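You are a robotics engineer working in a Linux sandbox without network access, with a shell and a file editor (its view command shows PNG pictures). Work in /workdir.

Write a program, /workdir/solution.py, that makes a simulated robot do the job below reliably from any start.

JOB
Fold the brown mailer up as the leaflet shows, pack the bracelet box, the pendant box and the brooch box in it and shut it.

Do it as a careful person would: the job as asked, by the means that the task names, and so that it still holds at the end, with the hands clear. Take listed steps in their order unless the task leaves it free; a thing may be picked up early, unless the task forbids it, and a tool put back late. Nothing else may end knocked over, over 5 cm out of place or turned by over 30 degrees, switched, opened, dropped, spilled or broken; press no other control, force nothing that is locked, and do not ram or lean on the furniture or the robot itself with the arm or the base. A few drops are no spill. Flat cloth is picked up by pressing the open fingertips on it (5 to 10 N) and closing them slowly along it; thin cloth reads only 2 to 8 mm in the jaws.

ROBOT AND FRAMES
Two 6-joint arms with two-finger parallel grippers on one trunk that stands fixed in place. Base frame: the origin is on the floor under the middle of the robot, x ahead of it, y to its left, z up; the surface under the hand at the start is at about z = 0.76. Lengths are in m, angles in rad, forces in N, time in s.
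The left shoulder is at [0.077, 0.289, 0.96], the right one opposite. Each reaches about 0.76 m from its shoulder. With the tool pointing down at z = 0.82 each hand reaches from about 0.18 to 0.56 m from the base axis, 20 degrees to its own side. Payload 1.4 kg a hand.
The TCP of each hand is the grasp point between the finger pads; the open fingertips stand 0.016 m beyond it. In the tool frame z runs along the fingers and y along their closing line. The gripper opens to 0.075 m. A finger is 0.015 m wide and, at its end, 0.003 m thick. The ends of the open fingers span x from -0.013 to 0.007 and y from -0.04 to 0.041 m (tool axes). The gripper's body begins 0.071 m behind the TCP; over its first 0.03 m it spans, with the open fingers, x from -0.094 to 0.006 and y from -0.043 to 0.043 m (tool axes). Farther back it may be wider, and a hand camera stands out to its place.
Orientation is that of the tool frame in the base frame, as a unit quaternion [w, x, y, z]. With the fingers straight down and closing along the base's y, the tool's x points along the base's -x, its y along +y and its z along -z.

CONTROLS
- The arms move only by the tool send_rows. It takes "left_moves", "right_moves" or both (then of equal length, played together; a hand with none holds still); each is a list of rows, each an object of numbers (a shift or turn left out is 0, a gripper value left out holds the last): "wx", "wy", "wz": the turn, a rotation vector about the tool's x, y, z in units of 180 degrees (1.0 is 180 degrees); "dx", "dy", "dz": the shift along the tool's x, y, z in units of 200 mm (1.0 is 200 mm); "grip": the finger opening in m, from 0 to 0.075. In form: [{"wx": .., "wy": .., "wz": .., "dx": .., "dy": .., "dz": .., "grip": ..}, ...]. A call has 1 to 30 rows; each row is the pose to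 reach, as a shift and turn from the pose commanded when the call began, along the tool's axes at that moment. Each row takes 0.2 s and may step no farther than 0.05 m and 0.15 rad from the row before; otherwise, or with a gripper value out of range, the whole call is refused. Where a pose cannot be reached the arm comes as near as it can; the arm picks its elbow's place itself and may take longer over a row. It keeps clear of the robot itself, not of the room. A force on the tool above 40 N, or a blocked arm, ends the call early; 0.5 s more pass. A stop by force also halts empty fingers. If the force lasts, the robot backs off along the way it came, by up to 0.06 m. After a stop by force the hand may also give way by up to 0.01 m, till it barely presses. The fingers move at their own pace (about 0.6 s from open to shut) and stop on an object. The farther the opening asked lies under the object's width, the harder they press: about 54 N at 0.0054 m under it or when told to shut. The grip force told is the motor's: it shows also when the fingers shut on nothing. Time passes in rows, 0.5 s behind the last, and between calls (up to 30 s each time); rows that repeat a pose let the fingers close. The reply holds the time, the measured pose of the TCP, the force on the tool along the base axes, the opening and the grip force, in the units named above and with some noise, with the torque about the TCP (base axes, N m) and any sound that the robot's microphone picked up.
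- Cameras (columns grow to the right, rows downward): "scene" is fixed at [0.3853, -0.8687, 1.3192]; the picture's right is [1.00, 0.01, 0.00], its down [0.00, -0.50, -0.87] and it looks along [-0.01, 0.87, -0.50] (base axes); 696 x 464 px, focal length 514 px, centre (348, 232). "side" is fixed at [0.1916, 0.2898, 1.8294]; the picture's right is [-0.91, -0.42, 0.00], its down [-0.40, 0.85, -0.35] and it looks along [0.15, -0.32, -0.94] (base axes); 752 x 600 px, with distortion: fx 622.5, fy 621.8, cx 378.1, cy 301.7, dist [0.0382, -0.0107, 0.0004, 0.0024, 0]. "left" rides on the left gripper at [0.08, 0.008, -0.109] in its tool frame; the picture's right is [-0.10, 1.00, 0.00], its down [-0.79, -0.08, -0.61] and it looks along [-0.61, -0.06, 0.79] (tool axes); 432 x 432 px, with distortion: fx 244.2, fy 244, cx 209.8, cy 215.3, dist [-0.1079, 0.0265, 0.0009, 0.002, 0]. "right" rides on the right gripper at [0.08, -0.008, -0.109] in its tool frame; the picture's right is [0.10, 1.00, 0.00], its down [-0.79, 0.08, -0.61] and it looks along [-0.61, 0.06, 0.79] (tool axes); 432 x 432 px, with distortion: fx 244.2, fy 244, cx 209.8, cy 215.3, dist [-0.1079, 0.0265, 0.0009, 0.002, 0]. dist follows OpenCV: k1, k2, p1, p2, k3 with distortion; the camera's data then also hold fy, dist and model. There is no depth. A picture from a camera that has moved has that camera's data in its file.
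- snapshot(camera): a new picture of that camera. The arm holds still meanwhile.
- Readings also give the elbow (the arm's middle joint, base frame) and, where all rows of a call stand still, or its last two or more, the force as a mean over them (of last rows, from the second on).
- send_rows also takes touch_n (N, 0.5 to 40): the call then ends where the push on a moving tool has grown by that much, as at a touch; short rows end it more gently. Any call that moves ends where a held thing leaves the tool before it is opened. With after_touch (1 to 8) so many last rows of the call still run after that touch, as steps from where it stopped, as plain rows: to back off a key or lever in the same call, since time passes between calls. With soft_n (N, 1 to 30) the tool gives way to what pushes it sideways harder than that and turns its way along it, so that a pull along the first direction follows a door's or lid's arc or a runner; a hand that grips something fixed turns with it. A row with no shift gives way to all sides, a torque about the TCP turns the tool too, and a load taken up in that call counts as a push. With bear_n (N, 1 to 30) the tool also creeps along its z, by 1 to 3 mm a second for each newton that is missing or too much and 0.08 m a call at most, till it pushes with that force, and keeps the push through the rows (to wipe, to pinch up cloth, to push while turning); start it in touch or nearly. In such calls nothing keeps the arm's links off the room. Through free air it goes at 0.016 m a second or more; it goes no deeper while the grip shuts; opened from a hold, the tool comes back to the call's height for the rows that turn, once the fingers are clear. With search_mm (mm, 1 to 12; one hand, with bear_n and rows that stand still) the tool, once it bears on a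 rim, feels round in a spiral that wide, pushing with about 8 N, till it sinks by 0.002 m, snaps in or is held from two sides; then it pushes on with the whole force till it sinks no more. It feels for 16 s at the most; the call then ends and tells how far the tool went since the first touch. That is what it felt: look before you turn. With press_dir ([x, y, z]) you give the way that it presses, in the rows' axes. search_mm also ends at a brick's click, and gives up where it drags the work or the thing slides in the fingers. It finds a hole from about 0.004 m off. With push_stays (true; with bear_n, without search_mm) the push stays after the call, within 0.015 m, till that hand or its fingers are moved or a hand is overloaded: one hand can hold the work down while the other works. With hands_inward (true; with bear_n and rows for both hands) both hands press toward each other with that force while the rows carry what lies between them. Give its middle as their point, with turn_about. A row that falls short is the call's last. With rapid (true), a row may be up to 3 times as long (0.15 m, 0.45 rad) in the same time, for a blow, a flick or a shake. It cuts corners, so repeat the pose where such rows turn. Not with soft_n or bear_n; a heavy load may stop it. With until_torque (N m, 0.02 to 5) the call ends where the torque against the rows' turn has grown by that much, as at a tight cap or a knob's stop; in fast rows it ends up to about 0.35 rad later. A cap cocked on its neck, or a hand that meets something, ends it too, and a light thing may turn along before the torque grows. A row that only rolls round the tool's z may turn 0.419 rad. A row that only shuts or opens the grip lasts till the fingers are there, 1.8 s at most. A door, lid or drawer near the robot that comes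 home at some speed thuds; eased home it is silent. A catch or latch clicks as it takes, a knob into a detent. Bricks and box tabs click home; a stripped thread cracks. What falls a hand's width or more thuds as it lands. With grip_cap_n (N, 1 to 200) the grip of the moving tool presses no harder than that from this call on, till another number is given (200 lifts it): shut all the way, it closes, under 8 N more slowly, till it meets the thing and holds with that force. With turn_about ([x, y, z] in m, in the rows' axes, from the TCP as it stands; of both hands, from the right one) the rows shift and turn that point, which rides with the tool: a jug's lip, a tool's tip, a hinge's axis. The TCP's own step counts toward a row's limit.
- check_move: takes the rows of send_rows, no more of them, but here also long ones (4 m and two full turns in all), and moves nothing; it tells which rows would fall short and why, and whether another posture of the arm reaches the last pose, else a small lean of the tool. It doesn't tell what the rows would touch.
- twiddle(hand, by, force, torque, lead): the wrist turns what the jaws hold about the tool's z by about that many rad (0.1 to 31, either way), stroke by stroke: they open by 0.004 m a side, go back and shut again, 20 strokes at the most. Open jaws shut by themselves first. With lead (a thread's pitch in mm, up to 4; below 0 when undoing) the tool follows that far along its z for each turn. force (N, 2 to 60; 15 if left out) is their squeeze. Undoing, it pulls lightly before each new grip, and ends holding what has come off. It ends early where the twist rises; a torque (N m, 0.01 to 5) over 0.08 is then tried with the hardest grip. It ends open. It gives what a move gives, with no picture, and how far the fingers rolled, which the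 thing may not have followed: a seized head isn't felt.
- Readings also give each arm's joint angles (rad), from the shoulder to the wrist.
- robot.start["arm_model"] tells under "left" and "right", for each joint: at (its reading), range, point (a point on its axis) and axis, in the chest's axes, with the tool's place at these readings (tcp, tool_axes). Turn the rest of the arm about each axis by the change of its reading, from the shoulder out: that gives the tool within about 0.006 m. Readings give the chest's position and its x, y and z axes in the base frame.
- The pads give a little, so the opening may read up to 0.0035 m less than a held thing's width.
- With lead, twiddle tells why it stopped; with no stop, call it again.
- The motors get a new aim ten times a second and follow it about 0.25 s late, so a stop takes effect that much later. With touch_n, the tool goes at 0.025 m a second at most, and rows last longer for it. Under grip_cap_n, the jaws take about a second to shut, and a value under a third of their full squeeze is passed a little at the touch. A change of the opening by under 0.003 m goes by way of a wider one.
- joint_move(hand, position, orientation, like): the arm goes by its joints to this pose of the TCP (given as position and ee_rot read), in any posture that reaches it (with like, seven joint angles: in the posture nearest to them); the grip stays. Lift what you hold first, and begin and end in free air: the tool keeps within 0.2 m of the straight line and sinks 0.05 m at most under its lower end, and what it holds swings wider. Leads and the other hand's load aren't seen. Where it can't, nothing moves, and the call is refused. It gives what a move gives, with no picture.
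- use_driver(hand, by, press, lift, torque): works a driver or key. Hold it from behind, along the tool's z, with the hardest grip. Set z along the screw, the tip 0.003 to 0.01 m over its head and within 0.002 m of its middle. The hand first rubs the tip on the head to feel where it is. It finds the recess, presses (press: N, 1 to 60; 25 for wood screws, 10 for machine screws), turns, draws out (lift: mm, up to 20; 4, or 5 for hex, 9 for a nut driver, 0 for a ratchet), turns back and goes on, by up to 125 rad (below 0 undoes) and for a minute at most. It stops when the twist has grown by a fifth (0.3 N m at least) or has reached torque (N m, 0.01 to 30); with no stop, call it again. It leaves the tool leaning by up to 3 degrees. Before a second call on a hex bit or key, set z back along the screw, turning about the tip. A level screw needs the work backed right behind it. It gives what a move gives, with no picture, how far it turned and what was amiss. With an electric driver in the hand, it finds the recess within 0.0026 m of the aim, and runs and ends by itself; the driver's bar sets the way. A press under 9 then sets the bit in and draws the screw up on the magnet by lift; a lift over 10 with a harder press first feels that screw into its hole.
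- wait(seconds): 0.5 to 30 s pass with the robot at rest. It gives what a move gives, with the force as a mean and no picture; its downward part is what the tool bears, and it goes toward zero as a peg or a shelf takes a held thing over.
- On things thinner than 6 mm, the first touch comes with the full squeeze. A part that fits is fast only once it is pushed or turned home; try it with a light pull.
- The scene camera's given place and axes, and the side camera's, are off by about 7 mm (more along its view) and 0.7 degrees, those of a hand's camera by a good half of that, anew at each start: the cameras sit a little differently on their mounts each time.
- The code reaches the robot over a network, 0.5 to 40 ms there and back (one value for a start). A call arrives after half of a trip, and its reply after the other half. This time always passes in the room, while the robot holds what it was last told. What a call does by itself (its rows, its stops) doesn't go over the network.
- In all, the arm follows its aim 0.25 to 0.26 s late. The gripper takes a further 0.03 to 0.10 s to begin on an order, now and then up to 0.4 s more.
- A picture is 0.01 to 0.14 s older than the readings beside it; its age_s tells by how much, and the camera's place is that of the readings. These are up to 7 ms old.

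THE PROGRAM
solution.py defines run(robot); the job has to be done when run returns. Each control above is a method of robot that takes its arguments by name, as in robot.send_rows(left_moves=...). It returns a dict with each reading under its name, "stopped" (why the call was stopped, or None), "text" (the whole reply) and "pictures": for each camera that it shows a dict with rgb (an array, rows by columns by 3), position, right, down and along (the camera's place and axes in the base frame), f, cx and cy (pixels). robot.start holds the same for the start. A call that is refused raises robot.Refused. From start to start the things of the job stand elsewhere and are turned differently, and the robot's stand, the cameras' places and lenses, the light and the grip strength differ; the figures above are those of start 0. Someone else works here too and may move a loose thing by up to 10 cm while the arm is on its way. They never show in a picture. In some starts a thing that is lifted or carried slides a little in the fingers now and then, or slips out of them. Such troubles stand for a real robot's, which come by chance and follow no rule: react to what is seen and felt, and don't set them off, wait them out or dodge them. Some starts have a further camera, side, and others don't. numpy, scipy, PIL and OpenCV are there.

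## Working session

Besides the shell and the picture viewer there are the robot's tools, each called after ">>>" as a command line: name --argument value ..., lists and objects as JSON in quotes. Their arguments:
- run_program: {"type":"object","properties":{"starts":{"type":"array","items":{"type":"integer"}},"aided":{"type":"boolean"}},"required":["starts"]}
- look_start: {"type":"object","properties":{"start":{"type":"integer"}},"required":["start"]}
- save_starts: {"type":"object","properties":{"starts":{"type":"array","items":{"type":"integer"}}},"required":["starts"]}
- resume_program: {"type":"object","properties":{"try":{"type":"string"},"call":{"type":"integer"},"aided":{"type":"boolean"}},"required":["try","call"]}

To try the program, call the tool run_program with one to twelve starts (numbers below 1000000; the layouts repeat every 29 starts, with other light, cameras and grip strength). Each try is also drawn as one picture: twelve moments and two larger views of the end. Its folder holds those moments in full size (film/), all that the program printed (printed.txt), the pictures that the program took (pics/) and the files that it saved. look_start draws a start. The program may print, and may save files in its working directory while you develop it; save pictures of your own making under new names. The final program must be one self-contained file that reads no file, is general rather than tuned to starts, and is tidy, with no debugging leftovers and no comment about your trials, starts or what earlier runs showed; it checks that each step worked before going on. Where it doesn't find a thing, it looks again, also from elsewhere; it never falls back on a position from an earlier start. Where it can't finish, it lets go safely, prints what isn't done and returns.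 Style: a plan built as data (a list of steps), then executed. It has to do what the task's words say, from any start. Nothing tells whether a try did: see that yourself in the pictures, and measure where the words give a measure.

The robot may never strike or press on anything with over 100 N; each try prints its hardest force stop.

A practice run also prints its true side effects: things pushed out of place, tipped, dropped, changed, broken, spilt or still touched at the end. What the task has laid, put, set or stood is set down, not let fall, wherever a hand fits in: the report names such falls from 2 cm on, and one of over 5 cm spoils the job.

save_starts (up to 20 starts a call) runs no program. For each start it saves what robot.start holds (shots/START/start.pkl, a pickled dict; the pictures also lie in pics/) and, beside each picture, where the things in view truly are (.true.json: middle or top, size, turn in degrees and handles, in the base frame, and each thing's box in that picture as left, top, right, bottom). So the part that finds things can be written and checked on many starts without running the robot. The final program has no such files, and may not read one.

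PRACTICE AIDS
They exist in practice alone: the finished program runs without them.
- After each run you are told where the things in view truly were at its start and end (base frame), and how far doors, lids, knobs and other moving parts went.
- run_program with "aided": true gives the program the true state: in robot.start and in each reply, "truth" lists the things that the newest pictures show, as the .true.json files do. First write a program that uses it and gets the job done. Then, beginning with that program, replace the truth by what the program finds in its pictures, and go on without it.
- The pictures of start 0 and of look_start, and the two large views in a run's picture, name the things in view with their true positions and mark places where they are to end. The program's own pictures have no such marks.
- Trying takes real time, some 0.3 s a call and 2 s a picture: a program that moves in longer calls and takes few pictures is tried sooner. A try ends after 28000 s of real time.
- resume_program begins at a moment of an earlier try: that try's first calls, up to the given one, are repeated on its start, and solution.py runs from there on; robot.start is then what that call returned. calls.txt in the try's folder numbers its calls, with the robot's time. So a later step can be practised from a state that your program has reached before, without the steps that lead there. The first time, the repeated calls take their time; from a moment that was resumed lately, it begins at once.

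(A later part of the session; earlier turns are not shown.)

```bash
cd /workdir && cat src/g_job.py dev/harness.py dev/flow1.py dev/build.sh dev/outs.sh
```

```text
# ---------------------------------------------------------------- the job

class Job(Watcher):
    CAP = 200
    def note(self, *a): pass

    def peek(self, *a): pass

    def trace_follow(self, stroke, cuts, **options):
        for first, last in zip(cuts, [*cuts[1:], None]):
            self.follow(stroke, slice(first, last), **options)
            self.note(f"m{last}", stroke.side, stroke.poses[first:last][-1])

    def drag(self, station):
        way = station - self.place
        way /= max(1, norm(way[:2]) / 150, abs(way[2]) / 35)
        shifts = inv(self.frame) @ placed(*(self.place + np.outer(np.linspace(0, 1, 6), way)).T)
        holds = self.choose(*(dragging(side, shifts) for side in SIGN))
        for hold in holds:
            self.press(hold, 10)
            hold.forces = hold.forces[0] + 4.2 * unit(np.gradient(put(hold.poses, TIP), axis=0))
        self.glide({hold.side: (hold.poses, None, hold.forces) for hold in holds}, rest=2)
        self.let_go(*holds)
        self.place = self.place + way
        self.note("dragged")

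    def catch_edge(self, stroke):
        """Lifts an edge a little and lets it go: it then stands just proud enough for the finger to get under it."""
        self.begin(stroke)
        height = self.feel_down(stroke.side, stroke.poses[1], 9)
        stroke = replace(stroke, poses=pose(p=(-4 if height is None else height) * EZ) @ stroke.poses)
        raised = pose(p=6 * EZ) @ stroke.poses
        self.follow(stroke, slice(1, 4), speed=20)
        self.move(stroke.side, raised[3], forces=stroke.forces[4], speed=20)
        self.note(f"nick {height or -9:.1f}", stroke.side, raised[3])
        self.move(stroke.side, [raised[1], stroke.poses[1]], speed=20)
        self.follow(stroke, slice(1, 4), speed=20)
        return stroke

    def pry(self, stroke):
        """Gets under an edge and follows the stroke up to a moment at which the card still holds the finger back."""
        side, arm = stroke.side, self.arms[stroke.side]
        for attempt in range(5):
            caught = self.catch_edge(stroke)
            self.follow(caught, slice(4, 8), speed=30, rest=1)
            self.note("pry", side, caught.poses[7])
            ahead, free = put(np.array([self.hand(side), inv(self.frame) @ arm.true(arm.ik(arm.aim))]), TIP) - put(caught.poses[7], TIP)
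            if ahead @ free < .55 * free @ free:
                return caught
            self.move(side, pose(p=15 * EZ) @ caught.poses[[7, 0]])
        raise Failed("the edge slips off the finger")

    def sweep(self, stroke, dwell=5):
        self.begin(stroke)
        self.follow(stroke, slice(1, None))
        self.wait(dwell)
        self.note("top", stroke.side, stroke.poses[-1])
        self.move(stroke.side, stroke.poses[:6:-1])

    def back_wall(self, side="left"):
        name = f"{side} lid wing"
        strokes = wing_creasing(side), back_raising(side, {name: 23})
        spots = [(x, y * SIGN[side]) for y in (0, -40) for x in (-28, -36)]
        hold, pry, lift = self.choose(holding(OTHER[side], spots, swung(strokes, self.angles)), *strokes)
        self.press(hold, HOLD)
        caught = self.pry(pry)
        self.follow(caught, slice(8, None), speed=40, rest=10)
        self.note("creased", side, caught.poses[-1])
        self.move(side, [caught.poses[9], pose(p=20 * PANELS[name].out) @ caught.poses[9], pose(p=20 * PANELS[name].out + 25 * EZ) @ caught.poses[9]])
        self.angles[name] = 23
        self.note("off")
        self.begin(lift)
        self.follow(lift, slice(1, 3), speed=50)
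        self.grip(side, 0, grip_cap_n=self.CAP)
        self.note("grip", side, lift.poses[2])
        self.follow(lift, slice(3, 5), speed=50)
        self.note("m4", side, lift.poses[4])
        self.follow(lift, slice(5, 7), speed=50)
        self.note("m6", side, lift.poses[6])
        self.peek(side)
        self.follow(lift, slice(7, 11), speed=40, grip_cap_n=200)
        self.wait(5)
        self.note("top", side, lift.poses[10])
        self.follow(lift, slice(11, 14), speed=50, rest=8)
        self.note("back", side, lift.poses[13])
        self.follow(lift, slice(14, None))
        self.note("off")
        self.let_go(hold)
        self.angles.update({"back wall": 90, "lid": -20, name: 0})

    def front_wall(self, side="left"):
        pry = front_raising(side)
        spots = [(x, y * SIGN[side]) for y in (-20, -50) for x in (20, 35)]
        hold, pry = self.choose(holding(OTHER[side], spots, pry.angles), pry)
        self.press(hold, HOLD)
        caught = self.pry(pry)
        self.follow(caught, slice(8, None), speed=40)
        self.wait(5)
        self.note("top", side, caught.poses[-1])
        self.move(side, [*caught.poses[:12:-1], pose(p=30 * EZ) @ caught.poses[13]])
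        self.note("off")
        self.let_go(hold)
        self.angles["front wall"] = 92

    def ears(self, side):
        s = SIGN[side]
        sweeps = [ear_folding(side, end, self.angles) for end in ("back", "front")]
        hold, *sweeps = self.choose(holding(OTHER[side], [(x, -145 * s) for x in (0, -20)], on=(f"{OTHER[side]} outer wall",)), *sweeps)
        self.press(hold, 20)
        for sweep in sweeps:
            self.sweep(sweep, 4)
            self.move(side, pose(p=(0, 15 * s, 45)) @ sweep.poses[7])
            self.note("off")
            self.angles.update(dict.fromkeys(sweep.angles, 88))
        self.let_go(hold)

    def side_wall(self, side):
        s = SIGN[side]
        strokes = side_raising(side), side_rolling(side, side_swings(side, 35, 45))
        spots = [(x, -y * s) for y in (30, 55, 75) for x in (0, -20)]
        hold, pry, _ = self.choose(holding(OTHER[side], spots, swung(strokes, self.angles)), *strokes)
        self.press(hold, HOLD)
        caught = self.pry(pry)
        self.trace_follow(caught, (8, 11, 14), speed=50)
        self.wait(4)
        self.move(side, caught.poses[:9:-1])
        self.truelook(())
        roll, = self.choose(side_rolling(side, self.angles))
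        self.begin(roll)
        self.trace_follow(roll, (1, 5, 8, 11), speed=40)
        self.grip(side, 6)
        self.note("grip", side, roll.poses[-1])
        self.wait(2)
        self.grip(side, 30)
        self.note("open", side)
        self.move(side, pose(p=65 * EZ) @ roll.poses[-1])
        self.truelook(())
        self.let_go(hold)
import os
os.environ['OMP_NUM_THREADS']=os.environ['OPENBLAS_NUM_THREADS']='1'
import sys,pickle,time,traceback,copy
import sol
from sol import *
np.set_printoptions(precision=1,suppress=True,linewidth=200)
CEN={'floor':(0,0),'front wall':(-101.8,0),'back wall':(102.2,0),'lid':(202.2,0)}
for sd,s in SIGN.items():
    for k,v in {'front ear':(-100.8,135),'back ear':(100.8,135),'outer wall':(0,144),'wall top':(0,182.9),'inner wall':(0,221.2),'lid wing':(203.6,123.8)}.items(): CEN[f'{sd} {k}']=(v[0],v[1]*s)
def pr(*a): print(' '.join(' '.join(map(str,a)).replace('[ ','[').split()).replace('. ',' ').replace('.]',']').replace(' ]',']').replace('-0 ','0 ').replace('-0]','0]'))
def short(k): return ''.join(w[0] for w in k.split())
def describe(T):
    z=T[:3,2];lean=np.degrees(np.arccos(-z[2]));tw=compass(-z);R=turn(spin(turn(EZ,tw),EY),-lean)@T[:3,:3]
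    return f"r{compass(-R[:,0]):.0f} l{lean:.0f} t{tw:.0f} @{put(T,TIP).round().astype(int)}"
def tdict(r): return {(t['name'].replace('brown mailer ','') if t['name']!='brown mailer' else 'floor'):t for t in r.get('truth') or []}
def tplace(T,ang,guess):
    F=panel_frames(ang);K=[k for k in T if k in CEN]
    if not K: return np.array(guess,float),0
    P=np.array([put(F[k],np.r_[CEN[k],1.4]) for k in K]);Q=np.array([T[k]['centre'] for k in K])*1000
    r=least_squares(lambda x:np.r_[(put(placed(*x),P)-Q).ravel(),(x[2]-guess[2])*.01],guess,loss='soft_l1');return r.x,np.abs(r.fun).max()
class Spy:
    gauge=np.eye(4)
    def __init__(s,robot,n=0):
        s.r=robot;s.start=robot.start;s.Refused=robot.Refused;s.n=n;s.ang={};s.T={};s.take(robot.start)
    def take(s,r):
        if r.get('truth'): s.T={k:{**t,'centre':put(s.gauge,np.array(t['centre'])*1000)/1000,'yaw':t.get('yaw',0)+compass(s.gauge[:,0])} for k,t in tdict(r).items() if 'centre' in t};s.ang.update({k:t['now'] for k,t in s.T.items() if 'now' in t})
        for k,v in r.items():
            if 'sound' in k or 'heard' in k: print('   SOUND',s.n,k,v)
    def __getattr__(s,name):
        def f(**k):
            r=getattr(s.r,name)(**k);s.n+=1;s.take(r);return r
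        return f
class Dev(Job):
    def __init__(s,robot,resume=None):
        sys.stdout=open('out.txt','w',buffering=1);s.log=[];s.t0=time.time();s.shown={}
        Job.__init__(s,Spy(robot))
        if resume:
            d,n=resume;st=pickle.load(open(f'/workdir/runs/{d}/state{n}.pkl','rb'));s.robot.n=n;s.robot.ang={**st.pop('ang'),**s.robot.ang};s.__dict__.update(st);s.robot.gauge=s.gauge
    def ready(s):
        """calibrates, or takes the calibration that an earlier run made on this start"""
        st=s.robot.start;s.key='%.4f_%.4f'%tuple(st['pictures']['scene']['position'][:2]);path=f'/workdir/dev/cal/{s.key}.pkl'
        s.number=int(os.getcwd().split('start')[-1])
        if os.path.exists(path):
            c=pickle.load(open(path,'rb'));s.place=c['place'];s.scene_pose=c['scene'];s.gauge=c['gauge']
            for h in SIGN: s.arms[h].trim=c[h];s.take_readings_as_aim(h)
        else:
            s.find_blank();pr('found',s.place);s.survey()
            true=np.load('/workdir/dev/poses.npy')[s.number%29]*[1000,1000,57.296]+[0,0,.11];s.gauge=placed(*s.place)@inv(placed(*true));pr('place',s.place,'error',s.place-true)
            for h in SIGN: pr(h,(s.arms[h].trim-TRIM_MEAN)/(TRIM_SPREAD+1e-9))
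            pickle.dump(dict(place=s.place,scene=s.scene_pose,gauge=s.gauge,number=s.number,**{h:s.arms[h].trim for h in SIGN}),open(path,'wb'))
        s.robot.gauge=s.gauge;import common;np.set_printoptions(precision=1,suppress=True,linewidth=200)
        s.robot.take({'truth':list(common.load(s.number%29)[1].values())});s.trueboxes(s.robot.T)
    def view(s,cam):
        v=Job.view(s,cam);s.log.append(dict(cam=cam,tag='view',n=s.robot.n,view=copy.copy(v),truth=s.robot.T,ang=dict(s.robot.ang),place=s.place,angles=dict(s.angles)));return v
    def save(s,tag=''):
        st={k:v for k,v in s.__dict__.items() if k not in('robot','log','t0','shown')};st['ang']=s.robot.ang
        pickle.dump(st,open(f'state{s.robot.n}.pkl','wb'));print(f'== state {s.robot.n} {tag} clock {s.reply["clock"]:.0f} real {time.time()-s.t0:.0f}')
    def snap(s,cam,tag=''):
        if cam=='side':
            if 'side' in s.robot.start['pictures']: s.robot.snapshot(camera=cam)
        else: s.view(cam)
    def trueboxes(s,T):
        for k in BOX_SIZES:
            if k in T: s.boxes[k]=pose(turn(EZ,T[k]['yaw']+(90 if T[k]['size'][1]>T[k]['size'][0]+.005 else 0)),np.array(T[k]['centre'])*1000)
    def peek(s,cam): s.snap(cam,'peek')
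    def truelook(s,cams=('side','scene')):
        for c in cams: s.snap(c,'look')
        s.trueboxes(s.robot.T);s.angles.update(s.robot.ang);s.place,e=tplace(s.robot.T,s.robot.ang,s.place);s.note('look')
    def look(s,*a,**k):
        for h in SIGN: s.stand_by(h)
        s.truelook(('left','right','scene'))
    def note(s,tag,side=None,want=None):
        R=s.robot;p,e=tplace(R.T,R.ang,s.place);d=inv(s.frame)@placed(*p);o=f'{R.n} {tag}'
        if side:
            tip=put(s.hand(side),TIP);o+=f' {side[0]} tip{tip.round()} F{s.read_force(side).round()}'+(f' gap {s.read_gap(side):.1f}' if abs(s.read_gap(side)-s.arms[side].gap)>1.5 or tag.startswith('grip') else '')
            if want is not None: o+=f' lag{tip-put(want,TIP)}'
        ch={short(k):v for k,v in R.ang.items() if abs(v-s.shown.get(k,0))>.7};s.shown.update({k:v for k,v in R.ang.items() if short(k) in ch})
        pr(o,' '.join(f'{k}={v}' for k,v in ch.items()),(f'off{np.r_[d[:2,3],p[2]-s.place[2]]}' if np.abs(np.r_[d[:2,3],2*(p[2]-s.place[2])]).max()>1 else '')+(f' e{e:.0f}' if e>2 else '')+(f' TILT {R.T["floor"]["tilt"]}' if R.T.get('floor',{}).get('tilt') else ''))
    def choose(s,*a,**k):
        o=Job.choose(s,*a,**k)
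        if sys._getframe(1).f_code.co_name!='stand_by': print('  plan %.2f %.2f'%s.cramp,' | '.join(x.side[0]+' '+describe(x.poses[min(1,len(x.poses)-1)]) for x in o))
        return o
    def play(s,*a,**k):
        try: Job.play(s,*a,**k)
        finally: s.trace.append(({h:s.arms[h].aim for h in SIGN},{k:v for k,v in s.reply.items() if k not in('pictures','truth','text')}))
    trace=[]
    def do(s,f):
        try: f()
        except Failed as e: print('FAILED',s.robot.n,str(e)[:110],[f.name for f in traceback.extract_tb(e.__traceback__)][2:5])
        except Exception: traceback.print_exc(file=sys.stdout,limit=-3)
        print(f'end clock {s.reply["clock"]:.0f} real {time.time()-s.t0:.0f} cpu {time.process_time():.0f}')
        pickle.dump(s.log,open('log.pkl','wb'));pickle.dump(s.trace,open('trace.pkl','wb'))
import sys; sys.path.insert(0,'/workdir/dev')
from harness import *
def run(robot):
    j=Dev(robot)
    def go(st):
        for _ in range(3):
            w=st-j.place
            if norm(w[:2])<18 and abs(w[2])<4: return
            j.drag(np.array(st,float));j.look()
    def f():
        j.ready()
        for h in SIGN: j.park(h)
        j.CAP=25 if j.number in (0,24) else 200
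        go((370,170,25))
        j.back_wall();j.look();j.save('back')
        go((410,160,5))
        j.front_wall();j.look();j.save('front')
        for h in SIGN: j.ears(h);j.look()
        j.save('ears')
        for h in SIGN: j.side_wall(h);j.look();j.save('side')
    j.do(f)
cat /workdir/src/[a-z]_*.py > /workdir/dev/sol.py
n=$(ls /workdir/runs | tail -1 | cut -c1-3); for d in /workdir/runs/${n}_*; do echo "#### $(basename $d)"; grep -E "${1:-.}" $d/out.txt | cut -c1-${2:-150}; done; date
```

```bash
cd /workdir && cat src/c_vision.py src/e_look.py
```

```text
# ---------------------------------------------------------------- seeing

def choices(*ranges):
    return np.stack(np.meshgrid(*ranges, indexing="ij")).reshape(len(ranges), -1).astype(float)


def stated_pose(picture):
    u, _, v = np.linalg.svd(np.transpose([picture["right"], picture["down"], picture["along"]]))
    return pose(u @ v, np.multiply(picture["position"], 1000))


class View:
    """A picture and the pose of the camera that took it."""

    def __init__(self, camera, picture, place, robot_balls, cast):
        self.camera, self.pose, self.rgb, self.cast = camera, place, np.asarray(picture["rgb"], np.uint8), cast
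        self.focal = np.array([picture["f"], picture.get("fy", picture["f"])])
        self.centre = np.array([picture["cx"], picture["cy"]])
        self.lens = np.array(picture.get("dist", np.zeros(5)), float)
        self.size = np.array(self.rgb.shape[1::-1])
        self.open = np.ones(self.rgb.shape[:2], np.uint8)
        for ball in robot_balls:
            ahead = put(inv(place), ball[:3])
            if ahead[2] > ball[3] + 20 and norm(ahead[:2]) - ball[3] < 1.3 * ahead[2]:
                rim = ball[:3] + ball[3] * unit(choices(*[(-1, -.3, .3, 1)] * 3).T)
                cv2.fillConvexPoly(self.open, cv2.convexHull(self.project(rim)[0].astype(np.int32)), 0)
        if camera in SIGN:
            self.open[int(self.centre[1] + .36 * self.focal[1]):] = 0

    def project(self, points, place=None):
        """The pixels of points in the base frame, and whether they lie in the picture."""
        back = inv(self.pose if place is None else place)
        ahead = points @ np.swapaxes(back[..., :3, :3], -1, -2) + back[..., None, :3, 3]
        flat = np.clip(ahead[..., :2] / np.maximum(ahead[..., 2:], 1), -1.5, 1.5)
        k1, k2, p1, p2, k3 = self.lens
        r = (flat ** 2).sum(-1, keepdims=True)
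        bent = flat * (1 + r * (k1 + r * (k2 + r * k3)) + 2 * flat @ [[p2], [p1]]) + r * (p2, p1)
        pixels = bent * self.focal + self.centre
        return pixels, (ahead[..., 2] > 30) & (r[..., 0] < 2.1) & ((pixels > 3) & (pixels < self.size - 4)).all(-1)

    def colours(self, blur=.7):
        return cv2.GaussianBlur(np.float32(self.rgb) / np.float32(self.cast), (0, 0), blur)

    def table_cast(self):
        """The colour that the grey table has in this picture, scaled to a mean of 1."""
        pixels, inside = self.project(choices(range(200, 660, 10), range(-350, 450, 10), [TABLE]).T)
        colours = sample(self.colours(1.5), pixels[inside & (sample(self.open, pixels) > 0)]) + 1
        if len(colours) < 50:
            return self.cast
        colours = colours[colours.min(1) >= .6 * np.percentile(colours.min(1), 90)]
        warmth = colours[:, 0] / colours[:, 2]
        grey = np.median(colours[warmth < 1.12 * np.percentile(warmth, 15)], 0) * self.cast
        return grey / grey.mean()

    def brownness(self, blur=.7):
        """About 0.6 on card and about 0 on the table."""
        red, green, blue = np.moveaxis(np.log(self.colours(blur) + 8), -1, 0)
        return np.clip(np.minimum((red - green) / .33, (green - blue) / .45), 0, .65)


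def sample(image, pixels):
    flat = np.float32(pixels).reshape(-1, 2)
    rows = np.resize(flat, (len(flat) // 1024 + 1, 1024, 2))
    values = cv2.remap(image, rows, None, cv2.INTER_LINEAR, borderMode=cv2.BORDER_REPLICATE)
    return values.reshape(-1, *image.shape[2:])[:len(flat)].reshape(pixels.shape[:-1] + image.shape[2:])


def edge_marks(step=5):
    """Points along all cut edges and creases: their panel, place, outward direction and whether they are cut."""
    marks = []
    for number, (name, panel) in enumerate(PANELS.items()):
        children = [child for child in PANELS.values() if child.parent == name]
        for first, last, normal in zip(panel.outline, np.roll(panel.outline, -1, 0), panel.normals):
            count = int(norm(last - first) / step)
            for point in first + np.outer((np.arange(count) + .5) / max(count, 1), last - first):
                far = normal @ panel.out > .99
                notch = far and name == "front wall" and abs(point[1]) < 12
                tab = far and "inner" in name and 20 < abs(point[0]) < 50
                if not (notch or tab or any(child.outside(point + .5 * normal) < 0 for child in children)):
                    marks.append((number, point, normal, normal @ panel.out > -.99))
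    return map(np.array, zip(*marks))


MARK_PANEL, MARK_POINT, MARK_NORMAL, MARK_CUT = edge_marks()


def family(*names):
    """These panels and all that hang on them."""
    names = set(names)
    for name, panel in PANELS.items():
        if panel.parent in names:
            names.add(name)
    return names


def stacked_frames(place, angles):
    frames = panel_frames(angles)
    return np.stack(np.broadcast_arrays(*[placed(*place) @ frames[name] for name in PANELS]), -3)


def card_depth(frames, eye, points):
    """How far in front of each point (-inf: nowhere) the ray from the eye first meets card."""
    nearest = np.full(points.shape[:-1], np.inf)
    for number, panel in enumerate(PANELS.values()):
        back = inv(frames[..., number, :, :])
        origin = put(back, eye)[..., None, :]
        rays = (points - eye) @ np.swapaxes(back[..., :3, :3], -1, -2)
        share = (CARD / 2 - origin[..., 2]) / (rays[..., 2] + 1e-9)
        hit = (share > 0) & (panel.outside(origin + rays * share[..., None]) < .3)
        nearest = np.where(hit, np.minimum(nearest, share), nearest)
    return (1 - nearest) * norm(points - eye)


def across(view, points, along, inward):
    """Pixels of edge points, unit steps across the edge away from the inward side, and whether they are in sight."""
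    pixels, inside = view.project(points)
    steps = unit((view.project(points + along)[0] - pixels)[..., ::-1] * (-1, 1))
    steps *= np.where(((view.project(points + inward)[0] - pixels) * steps).sum(-1, keepdims=True) > 0, -1, 1)
    return pixels, steps, inside & (sample(view.open, pixels) > 0)


def marks_in_view(view, frames, marks):
    own = frames[..., MARK_PANEL[marks], :, :]
    points, normals = put(own, MARK_POINT[marks]), spin(own, MARK_NORMAL[marks])
    pixels, steps, seen = across(view, points, np.cross(normals, own[..., :3, 2]), -normals)
    return points, normals, pixels, steps, seen & (card_depth(frames, view.pose[:3, 3], points) < 4)


def find_edges(view, frames, angles, reach, images):
    """Looks across each visible edge for where it really is: (panels, points on them, pixels, steps, weights)."""
    brown, tan = images
    bent = np.array([angles.get(name, 0) > 30 for name in PANELS])
    marks = np.flatnonzero(MARK_CUT | bent[MARK_PANEL])
    points, normals, pixels, steps, seen = marks_in_view(view, frames, marks)
    marks, points, normals, pixels, steps = (each[seen] for each in (marks, points, normals, pixels, steps))
    own, eye = frames[MARK_PANEL[marks]], view.pose[:3, 3]
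    beside = unit(np.cross(points - eye, np.cross(normals, own[:, :3, 2])))
    beside *= np.sign((beside * normals).sum(-1, keepdims=True))
    outline = np.isinf(card_depth(frames, eye, points + 5 * beside))
    face = np.sign(((eye - points) * own[:, :3, 2]).sum(-1, keepdims=True)) * EZ
    local = MARK_POINT[marks] + CARD / 2 * outline[:, None] * np.where(MARK_CUT[marks, None], face, spin(inv(own), beside))
    offsets = np.arange(-reach - 2, reach + 2.1, .5)
    lines = pixels[:, None] + steps[:, None] * offsets[:, None]
    hue, shade, offsets = sample(brown, lines), sample(tan, lines), offsets[4:-4]
    fall = shade[:, 3:-5] - shade[:, 5:-3]
    step = 2 * np.abs(fall) / (shade[:, 4:-4] + 10) * (np.minimum(hue[:, :-8], hue[:, 8:]) > .25)
    strength = np.where(outline[:, None], hue[:, 1:-7] - hue[:, 7:-1], step) * sample(view.open, lines)[:, 4:-4]
    best = (np.minimum(strength, .4) + .05 * strength - .15 * np.abs(offsets) / reach).argmax(1)
    near = np.abs(offsets - offsets[best, None]) < 2.1
    energy = np.where(outline[:, None], np.maximum(fall, 0), fall) ** 2 * near + 1e-9 * near
    found = pixels + steps * (energy @ offsets / energy.sum(1))[:, None]
    weights = (strength[np.arange(len(best)), best] > .18) * np.where(outline, 1, .5 * (reach < 9))
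    return MARK_PANEL[marks], local, found, steps, weights, outline


@dataclass
class Fit:
    place: np.ndarray
    angles: dict
    doubts: dict
    agreement: float
    support: int
    sharpness: np.ndarray


def fit_card(views, place, angles, spreads, place_spread, camera_spread, reaches):
    """Fits the mailer's place, the angles named in `spreads` and the views' own poses to the edges seen."""
    names = list(spreads)
    scale = np.r_[place_spread, list(spreads.values()), np.tile(np.repeat(camera_spread, 3), len(views))]
    starts, first = [view.pose for view in views], 3 + len(names)
    images = [(view.brownness(), np.maximum(view.colours() @ np.float32([1, 0, -1]), 0)) for view in views]

    def state(x):
        x = x * scale
        bent = {**angles, **{name: angles[name] + x[..., 3 + i] for i, name in enumerate(names)}}
        shifts = np.split(x[..., first:], len(views), -1)
        return (place + x[..., :3]).T, bent, [start @ nudge(shift) for start, shift in zip(starts, shifts)]

    x = np.zeros(len(scale))
    for reach in reaches:
        where, bent, poses = state(x)
        for view, camera in zip(views, poses):
            view.pose = camera
        edges = [find_edges(view, stacked_frames(where, bent), bent, reach, pair) for view, pair in zip(views, images)]
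        trust, outline = (np.concatenate([edge[k] for edge in edges]) for k in (4, 5))
        for _ in range(3):
            where, bent, poses = state(x + 1e-4 * np.eye(len(x) + 1, len(x), -1))
            frames = stacked_frames(where, bent)
            misses = np.concatenate([((view.project(put(frames[:, panels], points), camera)[0] - found) * steps).sum(-1)
                                     for view, camera, (panels, points, found, steps, *_) in zip(views, poses, edges)], 1)
            weights = trust ** 2 / (1 + (misses[0] / max(reach / 5, .8)) ** 2) / max(reach / 2, 2.5) ** 2
            slopes = (misses[1:] - misses[0]) / 1e-4
            sharpness = slopes * weights @ slopes.T
            x = x - np.linalg.solve(sharpness + np.eye(len(x)), slopes @ (weights * misses[0]) + x)
    where, bent, poses = state(x)
    for view, camera in zip(views, poses):
        view.pose = camera
    good = (np.abs(misses[0]) < 1.5) & (trust > 0) & outline
    doubts = np.sqrt(np.diag(np.linalg.inv(sharpness + np.eye(len(x))))) * scale
    return Fit(where, {name: float(angle) for name, angle in bent.items()}, dict(zip(names, doubts[3:])),
               good.sum() / max(outline.sum(), 1), good.sum(), (sharpness / np.outer(scale, scale))[-6:, -6:])


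def search_place(views, place, angles, reach, swing):
    """The places around this one at which the mailer's outline parts card best from everything else."""
    frames = stacked_frames(place, angles)
    probes = []
    for view in views:
        eye = view.pose[:3, 3]
        own = frames[MARK_PANEL[::5]]
        points, normals = put(own, MARK_POINT[::5]), spin(own, MARK_NORMAL[::5])
        outline = np.isinf(card_depth(frames, eye, points + 12 * normals))
        pairs = put(inv(placed(*place)), (points + np.multiply.outer((-12, 12), normals))[:, outline])
        probes.append((view, view.brownness(1.5), pairs.reshape(-1, 3)))

    def scores(places):
        total = 0
        for view, brown, points in probes:
            pixels, inside = view.project(put(placed(*places.T)[:, None], points))
            inner, outer = np.split(np.where(inside & (sample(view.open, pixels) > 0), sample(brown, pixels), np.nan), 2, 1)
            total = total + np.nansum(np.clip(inner - outer, -.1, .35) - .1, 1)
        return total

    shifts = np.arange(-reach, reach + 1, 18)
    places = place + choices(shifts, shifts, np.arange(-swing, swing + 1, 6)).T
    rated = np.concatenate([scores(part) for part in np.array_split(places, len(places) // 500 + 1)])
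    best = []
    for candidate in places[np.argsort(-rated)[:12]]:
        for size in (1, .4):
            near = candidate + size * choices(*[range(-2, 3)] * 3).T * (6, 6, 2)
            candidate = near[scores(near).argmax()]
        best.append(candidate)
    return best[scores(np.array(best)).argmax()]


def search_angles(views, place, angles, trials):
    """Of the trial angles (equally many for each crease named), those at which the edges show best."""
    moved = np.isin(list(PANELS), list(family(*trials)))
    hinged = np.array([panel.parent in family(*trials) for panel in PANELS.values()])
    bent = np.array([np.max(trials.get(name, angles.get(name, 0))) > 30 for name in PANELS])
    marks = np.flatnonzero(moved[MARK_PANEL] & (MARK_CUT | (hinged & bent)[MARK_PANEL]))
    marks = marks[::1 + len(marks) // 90]
    frames = stacked_frames(place, {**angles, **trials})
    total = 0
    for view in views:
        _, _, pixels, steps, seen = marks_in_view(view, frames, marks)
        brown, light = view.brownness(), np.log(view.colours()[..., 0] + 15)
        dx, dy = cv2.Sobel(light, -1, 1, 0) / 8, cv2.Sobel(light, -1, 0, 1) / 8
        grain = sample(cv2.GaussianBlur(np.dstack([dx * dx - dy * dy, 2 * dx * dy]), (0, 0), 1.3), pixels)
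        doubled = np.stack([steps[..., 0] ** 2 - steps[..., 1] ** 2, 2 * steps.prod(-1)], -1)
        edge = np.clip(np.sqrt(norm(grain)) / .04, 0, 1) * np.maximum((unit(grain) * doubled).sum(-1), 0) ** 6
        inner, outer = sample(brown, pixels - 4 * steps), sample(brown, pixels + 4 * steps)
        bare = np.clip((.3 - sample(cv2.dilate(brown, np.ones((7, 7))), pixels)) / .15, 0, 1)
        total = total + ((edge + .5 * np.clip((inner - outer) / .35, -1, 1) - bare - .35) * seen).sum(-1)
    return {name: float(values[total.argmax()]) for name, values in trials.items()}


def find_fingertip(view, pixel):
    """The apex of the dark finger that should end near this pixel."""
    corner = np.round(pixel).astype(int) - (24, 26)
    patch = view.rgb[corner[1]:corner[1] + 56, corner[0]:corner[0] + 48].mean(2)
    patch = cv2.resize(patch, None, fx=4, fy=4, interpolation=cv2.INTER_CUBIC)
    dark = np.uint8(patch < np.percentile(patch, (2, 60)).mean())
    dark = cv2.morphologyEx(dark, cv2.MORPH_OPEN, cv2.getStructuringElement(cv2.MORPH_ELLIPSE, (11, 11)))
    count, labels, stats, _ = cv2.connectedComponentsWithStats(dark)
    if count < 2:
        return pixel
    rows, columns = np.nonzero(labels == 1 + stats[1:, cv2.CC_STAT_AREA].argmax())
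    return corner + np.array([columns[rows < rows.min() + 10].mean() + .5, rows.min()]) / 4 - .5


APEXES = np.array([[5.7, -38.9, 14], [5.7, 38.9, 14]])


def calibrate(arms, views, place, reaches):
    """Fits the arms' trims to hand pictures of the flat blank; gives the blank's place and each picture's miss."""
    flat, sets = dict.fromkeys(PANELS, 0.0), []
    for arm in arms:
        own = [view for view in views if view.camera == arm.side]
        for view in own:
            view.pose = arm.eye(view.joints)
        fits = [fit_card([view], place, flat, {}, [1e-3] * 3, (.05, 12), reaches) for view in own]
        good = [(view, fit) for view, fit in zip(own, fits) if fit.agreement > .55 and fit.support > 50]
        if len(good) < 7:
            raise Failed(f"the {arm.side} camera does not see the blank well")
        expected = own[0].project(APEXES, arm.camera)[0]
        sets.append((arm, own[0], np.array([view.joints for view, _ in good]),
                     inv(np.array([view.pose for view, _ in good])) @ placed(*place),
                     np.array([np.linalg.cholesky(fit.sharpness * 6 / fit.support + 1e-9 * np.eye(6)) for _, fit in good]),
                     np.median([[find_fingertip(view, pixel) for pixel in expected] for view in own], 0)))

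    def misses(x):
        for (arm, view, joints, seen_from, weights, tips), trim in zip(sets, x[3:].reshape(len(sets), -1)):
            trim = TRIM_MEAN + TRIM_SPREAD * trim
            off = seen_from @ inv(placed(*place + x[:3])) @ arm.eye(joints, trim)
            yield (np.einsum("na,nab->nb", np.c_[rotvec(off[:, :3, :3]), off[:, :3, 3]], weights),
                   view.project(APEXES, arm.camera @ nudge(trim[6:12]))[0] - tips)

    x = least_squares(lambda x: np.concatenate([part.ravel() for pair in misses(x) for part in pair] + [.3 * x[3:]]),
                      np.zeros(3 + len(sets) * len(TRIM_MEAN)), loss="soft_l1", max_nfev=25, x_scale="jac").x
    for (arm, *_), trim in zip(sets, x[3:].reshape(len(sets), -1)):
        arm.trim = TRIM_MEAN + TRIM_SPREAD * trim
    return place + x[:3], np.concatenate([norm(poses) for poses, _ in misses(x)])


# ---------------------------------------------------------------- looking at the work

class Watcher(Rig):
    """Keeps track of the mailer and the boxes with the scene camera and the two hand cameras."""

    def __init__(self, robot):
        super().__init__(robot)
        pictures = robot.start["pictures"]
        self.scene_pose = stated_pose(pictures["scene"])
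        for side, arm in self.arms.items():
            arm.camera = inv(self.read_pose(side)) @ stated_pose(pictures[side])
        self.casts = dict.fromkeys(("scene", *SIGN), np.ones(3))
        self.casts = {camera: self.view_of(camera, pictures[camera]).table_cast() for camera in self.casts}

    def view_of(self, camera, picture):
        balls = []
        for side, arm in self.arms.items():
            q = self.read_joints(side)
            upper_arm = put(arm.links(q)[1], choices((20,), (0,), range(-80, 250, 40)).T)
            balls += [np.c_[arm.balls(arm.true(q), self.read_gap(side)), BALL_RADII * 1.1 + 4],
                      np.c_[upper_arm, np.full(len(upper_arm), 45)]]
        if camera == "scene":
            return View(camera, picture, self.scene_pose, np.concatenate(balls), self.casts[camera])
        arm = self.arms[camera]
        joints = arm.ik(stated_pose(picture) @ inv(arm.camera))
        view = View(camera, picture, arm.eye(joints), np.concatenate(balls), self.casts[camera])
        view.joints = joints
        return view

    def view(self, camera):
        return self.view_of(camera, self.robot.snapshot(camera=camera)["pictures"][camera])

    def park(self, side):
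        s = SIGN[side]
        self.travel(side, inv(self.frame) @ pose(turn(EZ, 45 * s) @ DOWN, (235, 480 * s, 1010)), WIDE)

    def stand_by(self, side):
        """Takes a hand to where it is out of the way and its camera sees the mailer."""
        bearing, distance = choices(SIGN[side] * np.arange(60, 161, 10), (250, 290))
        poses = tip_at(pointing(bearing - 180, 10, bearing), spin(turn(EZ, bearing), np.outer(distance, EX)) + 190 * EZ)
        stroke, = self.choose(Stroke(side, poses[:, None], ((np.abs(bearing) - 115) / 40) ** 2 + distance / 200, WIDE))
        self.travel(side, stroke.poses[0], WIDE, rest=2)

    def survey_poses(self, side, count):
        """Widely differing poses, in a short order, from which that hand's camera sees much of the flat blank."""
        arm, other = self.arms[side], self.arms[OTHER[side]]
        roll, lean, towards, x, y, distance = self.random.uniform((-180, 0, -180, -30, -90, 210), (180, 65, 180, 150, 90, 330), (1500, 6)).T
        R = pointing(roll, lean, towards)
        poses = self.frame @ tip_at(R, np.c_[x, y, 0 * x], put(arm.camera, np.outer(distance, (0, -.3, .95))))
        q = arm.motor(poses)
        cramp, balls = self.crowding(side, poses[:, None], WIDE)
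        good = ((joint_room(q) > .12) & (cramp[:, 0] == 0) & ((balls[:, 0, :, 2] - BALL_RADII).min(-1) > TABLE + 80)
                & (self.elbowing(balls[:, 0], other.balls(other.pose, other.gap)) == 0))
        poses, q = poses[good], q[good]
        if len(q) < count:
            raise Failed(f"the {side} camera cannot be brought over the blank")
        picked = [0]
        while len(picked) < count:
            picked.append(norm(q[:, None] - q[picked]).min(1).argmax())
        here = arm.ik(arm.aim)
        while picked:
            nearest = picked.pop(np.abs(q[picked] - here).max(1).argmin())
            here = q[nearest]
            yield inv(self.frame) @ poses[nearest]

    def find_blank(self):
        for side in SIGN:
            self.park(side)
        scene = self.view("scene")
        rough = search_place([scene], np.array([400, 100, 0.0]), self.angles, 360, 180)
        self.place = fit_card([scene], rough, self.angles, {}, (20, 20, 5), (.005, 4), (12, 9, 5, 3)).place

    def survey(self):
        """Calibrates both arms and all three cameras on the flat blank."""
        views = []
        for side in SIGN:
            for goal in self.survey_poses(side, 15):
                self.travel(side, goal, WIDE, rest=2)
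                views.append(self.view(side))
            self.park(side)
        for reaches in ((30, 24, 18, 12, 9, 5, 3), (9, 5, 3)):
            self.place, misses = calibrate(self.arms.values(), views, self.place, reaches)
        scene = self.view("scene")
        fit = fit_card([scene], self.place, self.angles, {}, [1e-3] * 3, (.02, 15), (14, 9, 5, 3, 3))
        self.note(f"misses {np.sort(misses).round(1)} scene {fit.agreement:.2f}")
        if np.percentile(misses, 80) > 2.5 or fit.agreement < .5:
            raise Failed("the pictures of the blank disagree")
        self.scene_pose = scene.pose
```

```bash
cd /workdir && cat solution.py; cat dev/try.py dev/feas.py dev/common.py; ls runs dev/cal
```

```text
import sys; sys.path.insert(0,'/workdir/dev')
from harness import *
def run(robot):
    j=Dev(robot)
    def f():
        j.ready()
        for h in SIGN: j.park(h)
        j.truelook(('scene',))
        side='left';name='front wall';pry=front_raising(side)
        hold,pry=j.choose(holding('right',[(30,-40)]),pry)
        j.press(hold,23);hold.forces[0]-=3*EX;j.follow(hold,0);j.begin(pry)
        flip=0 if pry.poses[1][:3,0]@facing(name,0,8)[:,0]>0 else 180
        def at(r,z,t=6,slant=0):
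            R=facing(name,flip,t,slant);c=np.array([-6.5*np.sign(facing(name,flip,t,20)[2,0]),np.sign(-R[0,1])*25,16]);return tip_at(R,np.array([-66.5-r,46,z+h0[0]]),c)
        A=lambda:j.robot.ang.get(name,0);h0=[0]
        M=dict(A=(7,[(2,6,0),(11,22,0)]),B=(10.5,[(2,6,0),(11,22,0)]),C=(7,[(2,6,0),(3,28,0),(11,28,0)]),D=(7,[(1,6,0),(1,6,25),(2.5,28,25),(10,28,25)]),
          E=(7,[(0,16,0),(2,16,0),(4,28,0),(11,28,0)]),G=(4,[(1,6,0),(1,6,25),(2.5,28,25),(10,28,25)]),H=(7,[(3.5,12,0),(1,12,18),(2.5,28,18),(10,28,18)]),I=(10.5,[(2,6,0),(3,28,0),(11,28,0)]))
        order={12:'ACDEGHBI',27:'DGHECAIB',0:'EHGCDABI'}[j.number]
        for mode in order+order:
            push,path=M[mode]
            try:
                j.truelook(());h0[0]=0;j.move(side,at(76,12),50);h0[0]=j.feel_down(side,at(76,0),9);o=[]
                j.move(side,[at(76,0),at(70,0),at(70,0)],forces=[-1.5*EZ,2.5*EX-2*EZ,(push+1)*EX-2*EZ],speed=20);o.extend([j.read_force(side)[::2].round(),(put(j.hand(side),TIP)-put(at(70,0),TIP))[::2]])
                for k in path:
                    j.move(side,at(70,*k),forces=push*EX,speed=25);o.append(A())
                j.wait(2);o+=['->',A()]
                j.move(side,[at(70,*k),at(80,14),at(80,16)]);pr('R',mode,*o,'res',A())
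            except Failed as e: print('R F',mode,e);j.move(side,pry.poses[0]);j.press(hold,23)
        j.move(side,pry.poses[0]);j.let_go(hold)
    j.do(f)
import sys,os,runpy;sys.path.insert(0,'/workdir/dev')
from harness import *
import harness
N=int(sys.argv[1]);os.makedirs(f'/tmp/fake_start{N}',exist_ok=True);os.chdir(f'/tmp/fake_start{N}')
import common;D,TT=common.load(N);PP=np.load('/workdir/dev/poses.npy')[N%29]*[1000,1000,57.296]
class Refused(Exception): pass
class Fake:
    Refused=Refused
    def __init__(s): s.T={h:pose(DOWN,(300,150*SIGN[h],980)) for h in SIGN};s.g={h:.075 for h in SIGN};s.t=0;s.start=D
    def rep(s):
        r={'stopped':None,'clock':s.t,'text':''}
        for h,T in s.T.items():
            x,y,z,w=Rotation.from_matrix(T[:3,:3]).as_quat();r.update({h+'_position':T[:3,3]/1000,h+'_ee_rot':[w,x,y,z],h+'_force':[0,0,0],h+'_opening':s.g[h]})
        return r
    def send_rows(s,**k):
        for h in SIGN:
            if h+'_moves' in k:
                m=k[h+'_moves'][-1];n=len(k[h+'_moves']);s.T[h]=s.T[h]@pose(rot(np.pi*np.array([m['wx'],m['wy'],m['wz']])),200*np.array([m['dx'],m['dy'],m['dz']]));s.g[h]=m['grip']
        s.t+=.5+.2*n;return s.rep()
    def wait(s,seconds): s.t+=seconds;return s.rep()
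    def snapshot(s,camera): s.t+=1;return {'pictures':D['pictures']}
def fd(s,side,target,*a): s.move(side,target);return 0
Dev.feel_down=fd;Dev.hand=lambda s,side:inv(s.frame)@s.arms[side].pose;Dev.read_force=lambda s,side:spin(inv(s.frame),s.arms[side].force)
def ready(s):
    s.number=N;s.place=PP;s.gauge=np.eye(4);s.trueboxes(TT)
    if len(sys.argv)>2:
        for h in SIGN: s.park(h)
        for h in SIGN:
            for g in s.survey_poses(h,15): s.travel(h,g,WIDE)
            s.park(h)
Dev.ready=ready
Dev.note=lambda *a,**k:None
i0=Dev.__init__
def init(s,robot,*a,**k):
    i0(s,robot,*a,**k)
    for h in SIGN: robot.T[h]=s.arms[h].aim
Dev.__init__=init
out=sys.stdout;f=Fake();runpy.run_path('/workdir/solution.py')['run'](f);sys.stdout=out;print(open('out.txt').read(),'robot time %.0f'%f.t)
import os;os.environ['OMP_NUM_THREADS']=os.environ['OPENBLAS_NUM_THREADS']='1'
from dry import *
from multiprocessing import Pool
A0={};A1={'back wall':88,'lid':-20};A2={**A1,'front wall':88};A3={**A2,**{f'{s} {e} ear':88 for s in SIGN for e in('front','back')}}
A4={**A3,**side_swings('left',90,180)};A5={**A4,**side_swings('right',90,180),'back wall':90,'front wall':90}
A6={**A5,'lid':3,'tuck flap':72};A7={**A6,'left lid wing':98};A8={**A7,'right lid wing':98}
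def back(j):
    st=wing_creasing('left'),back_raising('left',{'left lid wing':23});return holding('right',[(x,y) for y in (0,-40) for x in (-28,-36)],swung(st,j.angles)),*st
def front(j,side='left'):
    st=front_raising(side),;return holding(OTHER[side],[(x,y*SIGN[side]) for y in (-20,-50) for x in (20,35)],swung(st,j.angles)),*st
def ears(j,side):
    st=[ear_folding(side,e,j.angles) for e in('back','front')];return holding(OTHER[side],[(x,-145*SIGN[side]) for x in (0,-20)],on=(f'{OTHER[side]} outer wall',)),*st
def sides(j,side):
    st=side_raising(side),side_rolling(side,side_swings(side,35,45));return holding(OTHER[side],[(x,-y*SIGN[side]) for y in (30,55,75) for x in (0,-20)],swung(st,j.angles)),*st
def flap(j,side): return wall_holding(OTHER[side]),flap_folding(side,j.angles)
def wing(j,side): return wall_holding(OTHER[side]),wing_rolling(side,j.angles)
def shut(j,side): return lid_shutting(side,j.angles),
STEPS=dict(back=(A0,back),front=(A1,front),earsL=(A2,ears,'left'),earsR=(A2,ears,'right'),sideL=(A3,sides,'left'),sideR=(A4,sides,'right'),
 flapL=(A5,flap,'left'),flapR=(A5,flap,'right'),wingL=(A6,wing,'left'),wingR=(A7,wing,'right'),shutL=(A8,shut,'left'),shutR=(A8,shut,'right'))
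def one(a,quiet=True):
    name,place=a;A,f,*args=STEPS[name];j=Dry(Fake());j.place=np.array(place,float);j.angles.update(A);j.quiet=quiet;j.choose(*f(j,*args));return j.cramp[1]
def table(names,xs,ys,hs):
    with Pool(2) as p:
        for n in names:
            r=np.array(p.map(one,[(n,(x,y,h)) for x in xs for h in hs for y in ys])).reshape(len(xs),len(hs),len(ys))
            print(n,'h',hs,'y',ys)
            for x,row in zip(xs,r): print(' ',x,' | '.join(' '.join('%3.1f'%v if v<9.9 else ' - ' for v in q) for q in row))
import pickle, json, glob, numpy as np, cv2
def load(s):
    d=pickle.load(open(f'/workdir/shots/{s}/start.pkl','rb'))
    T={}
    for f in glob.glob(f'/workdir/shots/{s}/pics/*.true.json'):
        for t in json.load(open(f))['things']: T[t['name']]=t
    return d,T
def true_pose(T):
    """mailer x,y,heading from all listed parts"""
    c=np.array(T['brown mailer']['centre'][:2]); th=np.radians(T['brown mailer']['yaw']+90)
    return c[0],c[1],th
def proj(p,X):
    R=np.array([p['right'],p['down'],p['along']]); Y=(X-np.array(p['position']))@R.T
    x=Y[...,0]/Y[...,2]; y=Y[...,1]/Y[...,2]
    k=p.get('dist',np.zeros(5)); r=x*x+y*y; a=1+k[0]*r+k[1]*r*r+k[4]*r**3
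    xd=x*a+2*k[2]*x*y+k[3]*(r+2*x*x); yd=y*a+k[2]*(r+2*y*y)+2*k[3]*x*y
    return np.stack([p['f']*xd+p['cx'],p.get('fy',p['f'])*yd+p['cy']],-1)
def loadpic(path):
    p=json.load(open(path.replace('.png','.json')))
    p={k:(np.array(v) if isinstance(v,list) else v) for k,v in p.items()}
    p['rgb']=cv2.imread(path)[:,:,::-1].copy(); return p
def montage(ims,cols,path,labels=None,size=None):
    out=[]
    for i,a in enumerate(ims):
        a=np.ascontiguousarray(a)
        if size: a=cv2.resize(a,size,interpolation=cv2.INTER_AREA if size[0]<a.shape[1] else cv2.INTER_CUBIC)
        else: a=a.copy()
        if labels: cv2.putText(a,str(labels[i]),(4,16),0,0.55,(255,255,0),2)
        out.append(a)
    H=max(a.shape[0] for a in out);W=max(a.shape[1] for a in out)
    out=[np.pad(a,((0,H-a.shape[0]),(0,W-a.shape[1]),(0,0))) for a in out]
    while len(out)%cols: out.append(out[0]*0)
    cv2.imwrite('/workdir/tmp/'+path,np.vstack([np.hstack(out[i:i+cols]) for i in range(0,len(out),cols)])[:,:,::-1])
def ray(p,uv):
    K=np.array([[p['f'],0,p['cx']],[0,p.get('fy',p['f']),p['cy']],[0,0,1]])
    x=cv2.undistortPoints(np.array(uv,float).reshape(-1,1,2),K,np.array(p.get('dist',np.zeros(5)),float)).reshape(-1,2)
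    d=np.c_[x,np.ones(len(x))]@np.array([p['right'],p['down'],p['along']]);return d/np.linalg.norm(d,axis=1)[:,None]
def tri(obs):
    A=0;b=0
    for p,uv in obs:
        d=ray(p,uv)[0];P=np.eye(3)-np.outer(d,d);A=A+P;b=b+P@p['position']
    return np.linalg.solve(A,b)
def onz(p,uv,z):
    d=ray(p,uv);return p['position']+d*((z-p['position'][2])/d[:,2:])
np.set_printoptions(precision=4,suppress=True,linewidth=170)
dev/cal:
-0.0406_-0.8764.pkl
-0.0952_0.6421.pkl
0.0041_0.7900.pkl
0.0762_0.7690.pkl
0.1698_0.9157.pkl
0.2352_0.9228.pkl
0.3370_-0.8422.pkl
0.3695_0.8986.pkl
0.3764_0.8647.pkl
0.3853_-0.8687.pkl
0.4075_-0.8207.pkl
0.4383_-0.8463.pkl

runs:
003_start3
005_start10
005_start3
005_start5
006_start5
007_start5
008_start5
009_start5
010_start5
011_start5
012_start5
013_start5
014_start5
015_start5
016_start5
017_start5
018_start5
019_start5
020_start5
021_start5
022_start5
023_start5
024_start5
025_start5
026_start5
027_start5
028_start5
029_start5
030_start5
031_start5
032_start10
032_start5
033_start0
033_start10
033_start11
033_start12
033_start14
033_start16
033_start18
033_start24
033_start27
033_start28
033_start5
033_start7
034_start11
034_start5
034_start7
035_start0
035_start14
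035_start24
035_start28
035_start5
035_start7
036_start0
036_start24
036_start28
037_start0
037_start12
037_start27
```

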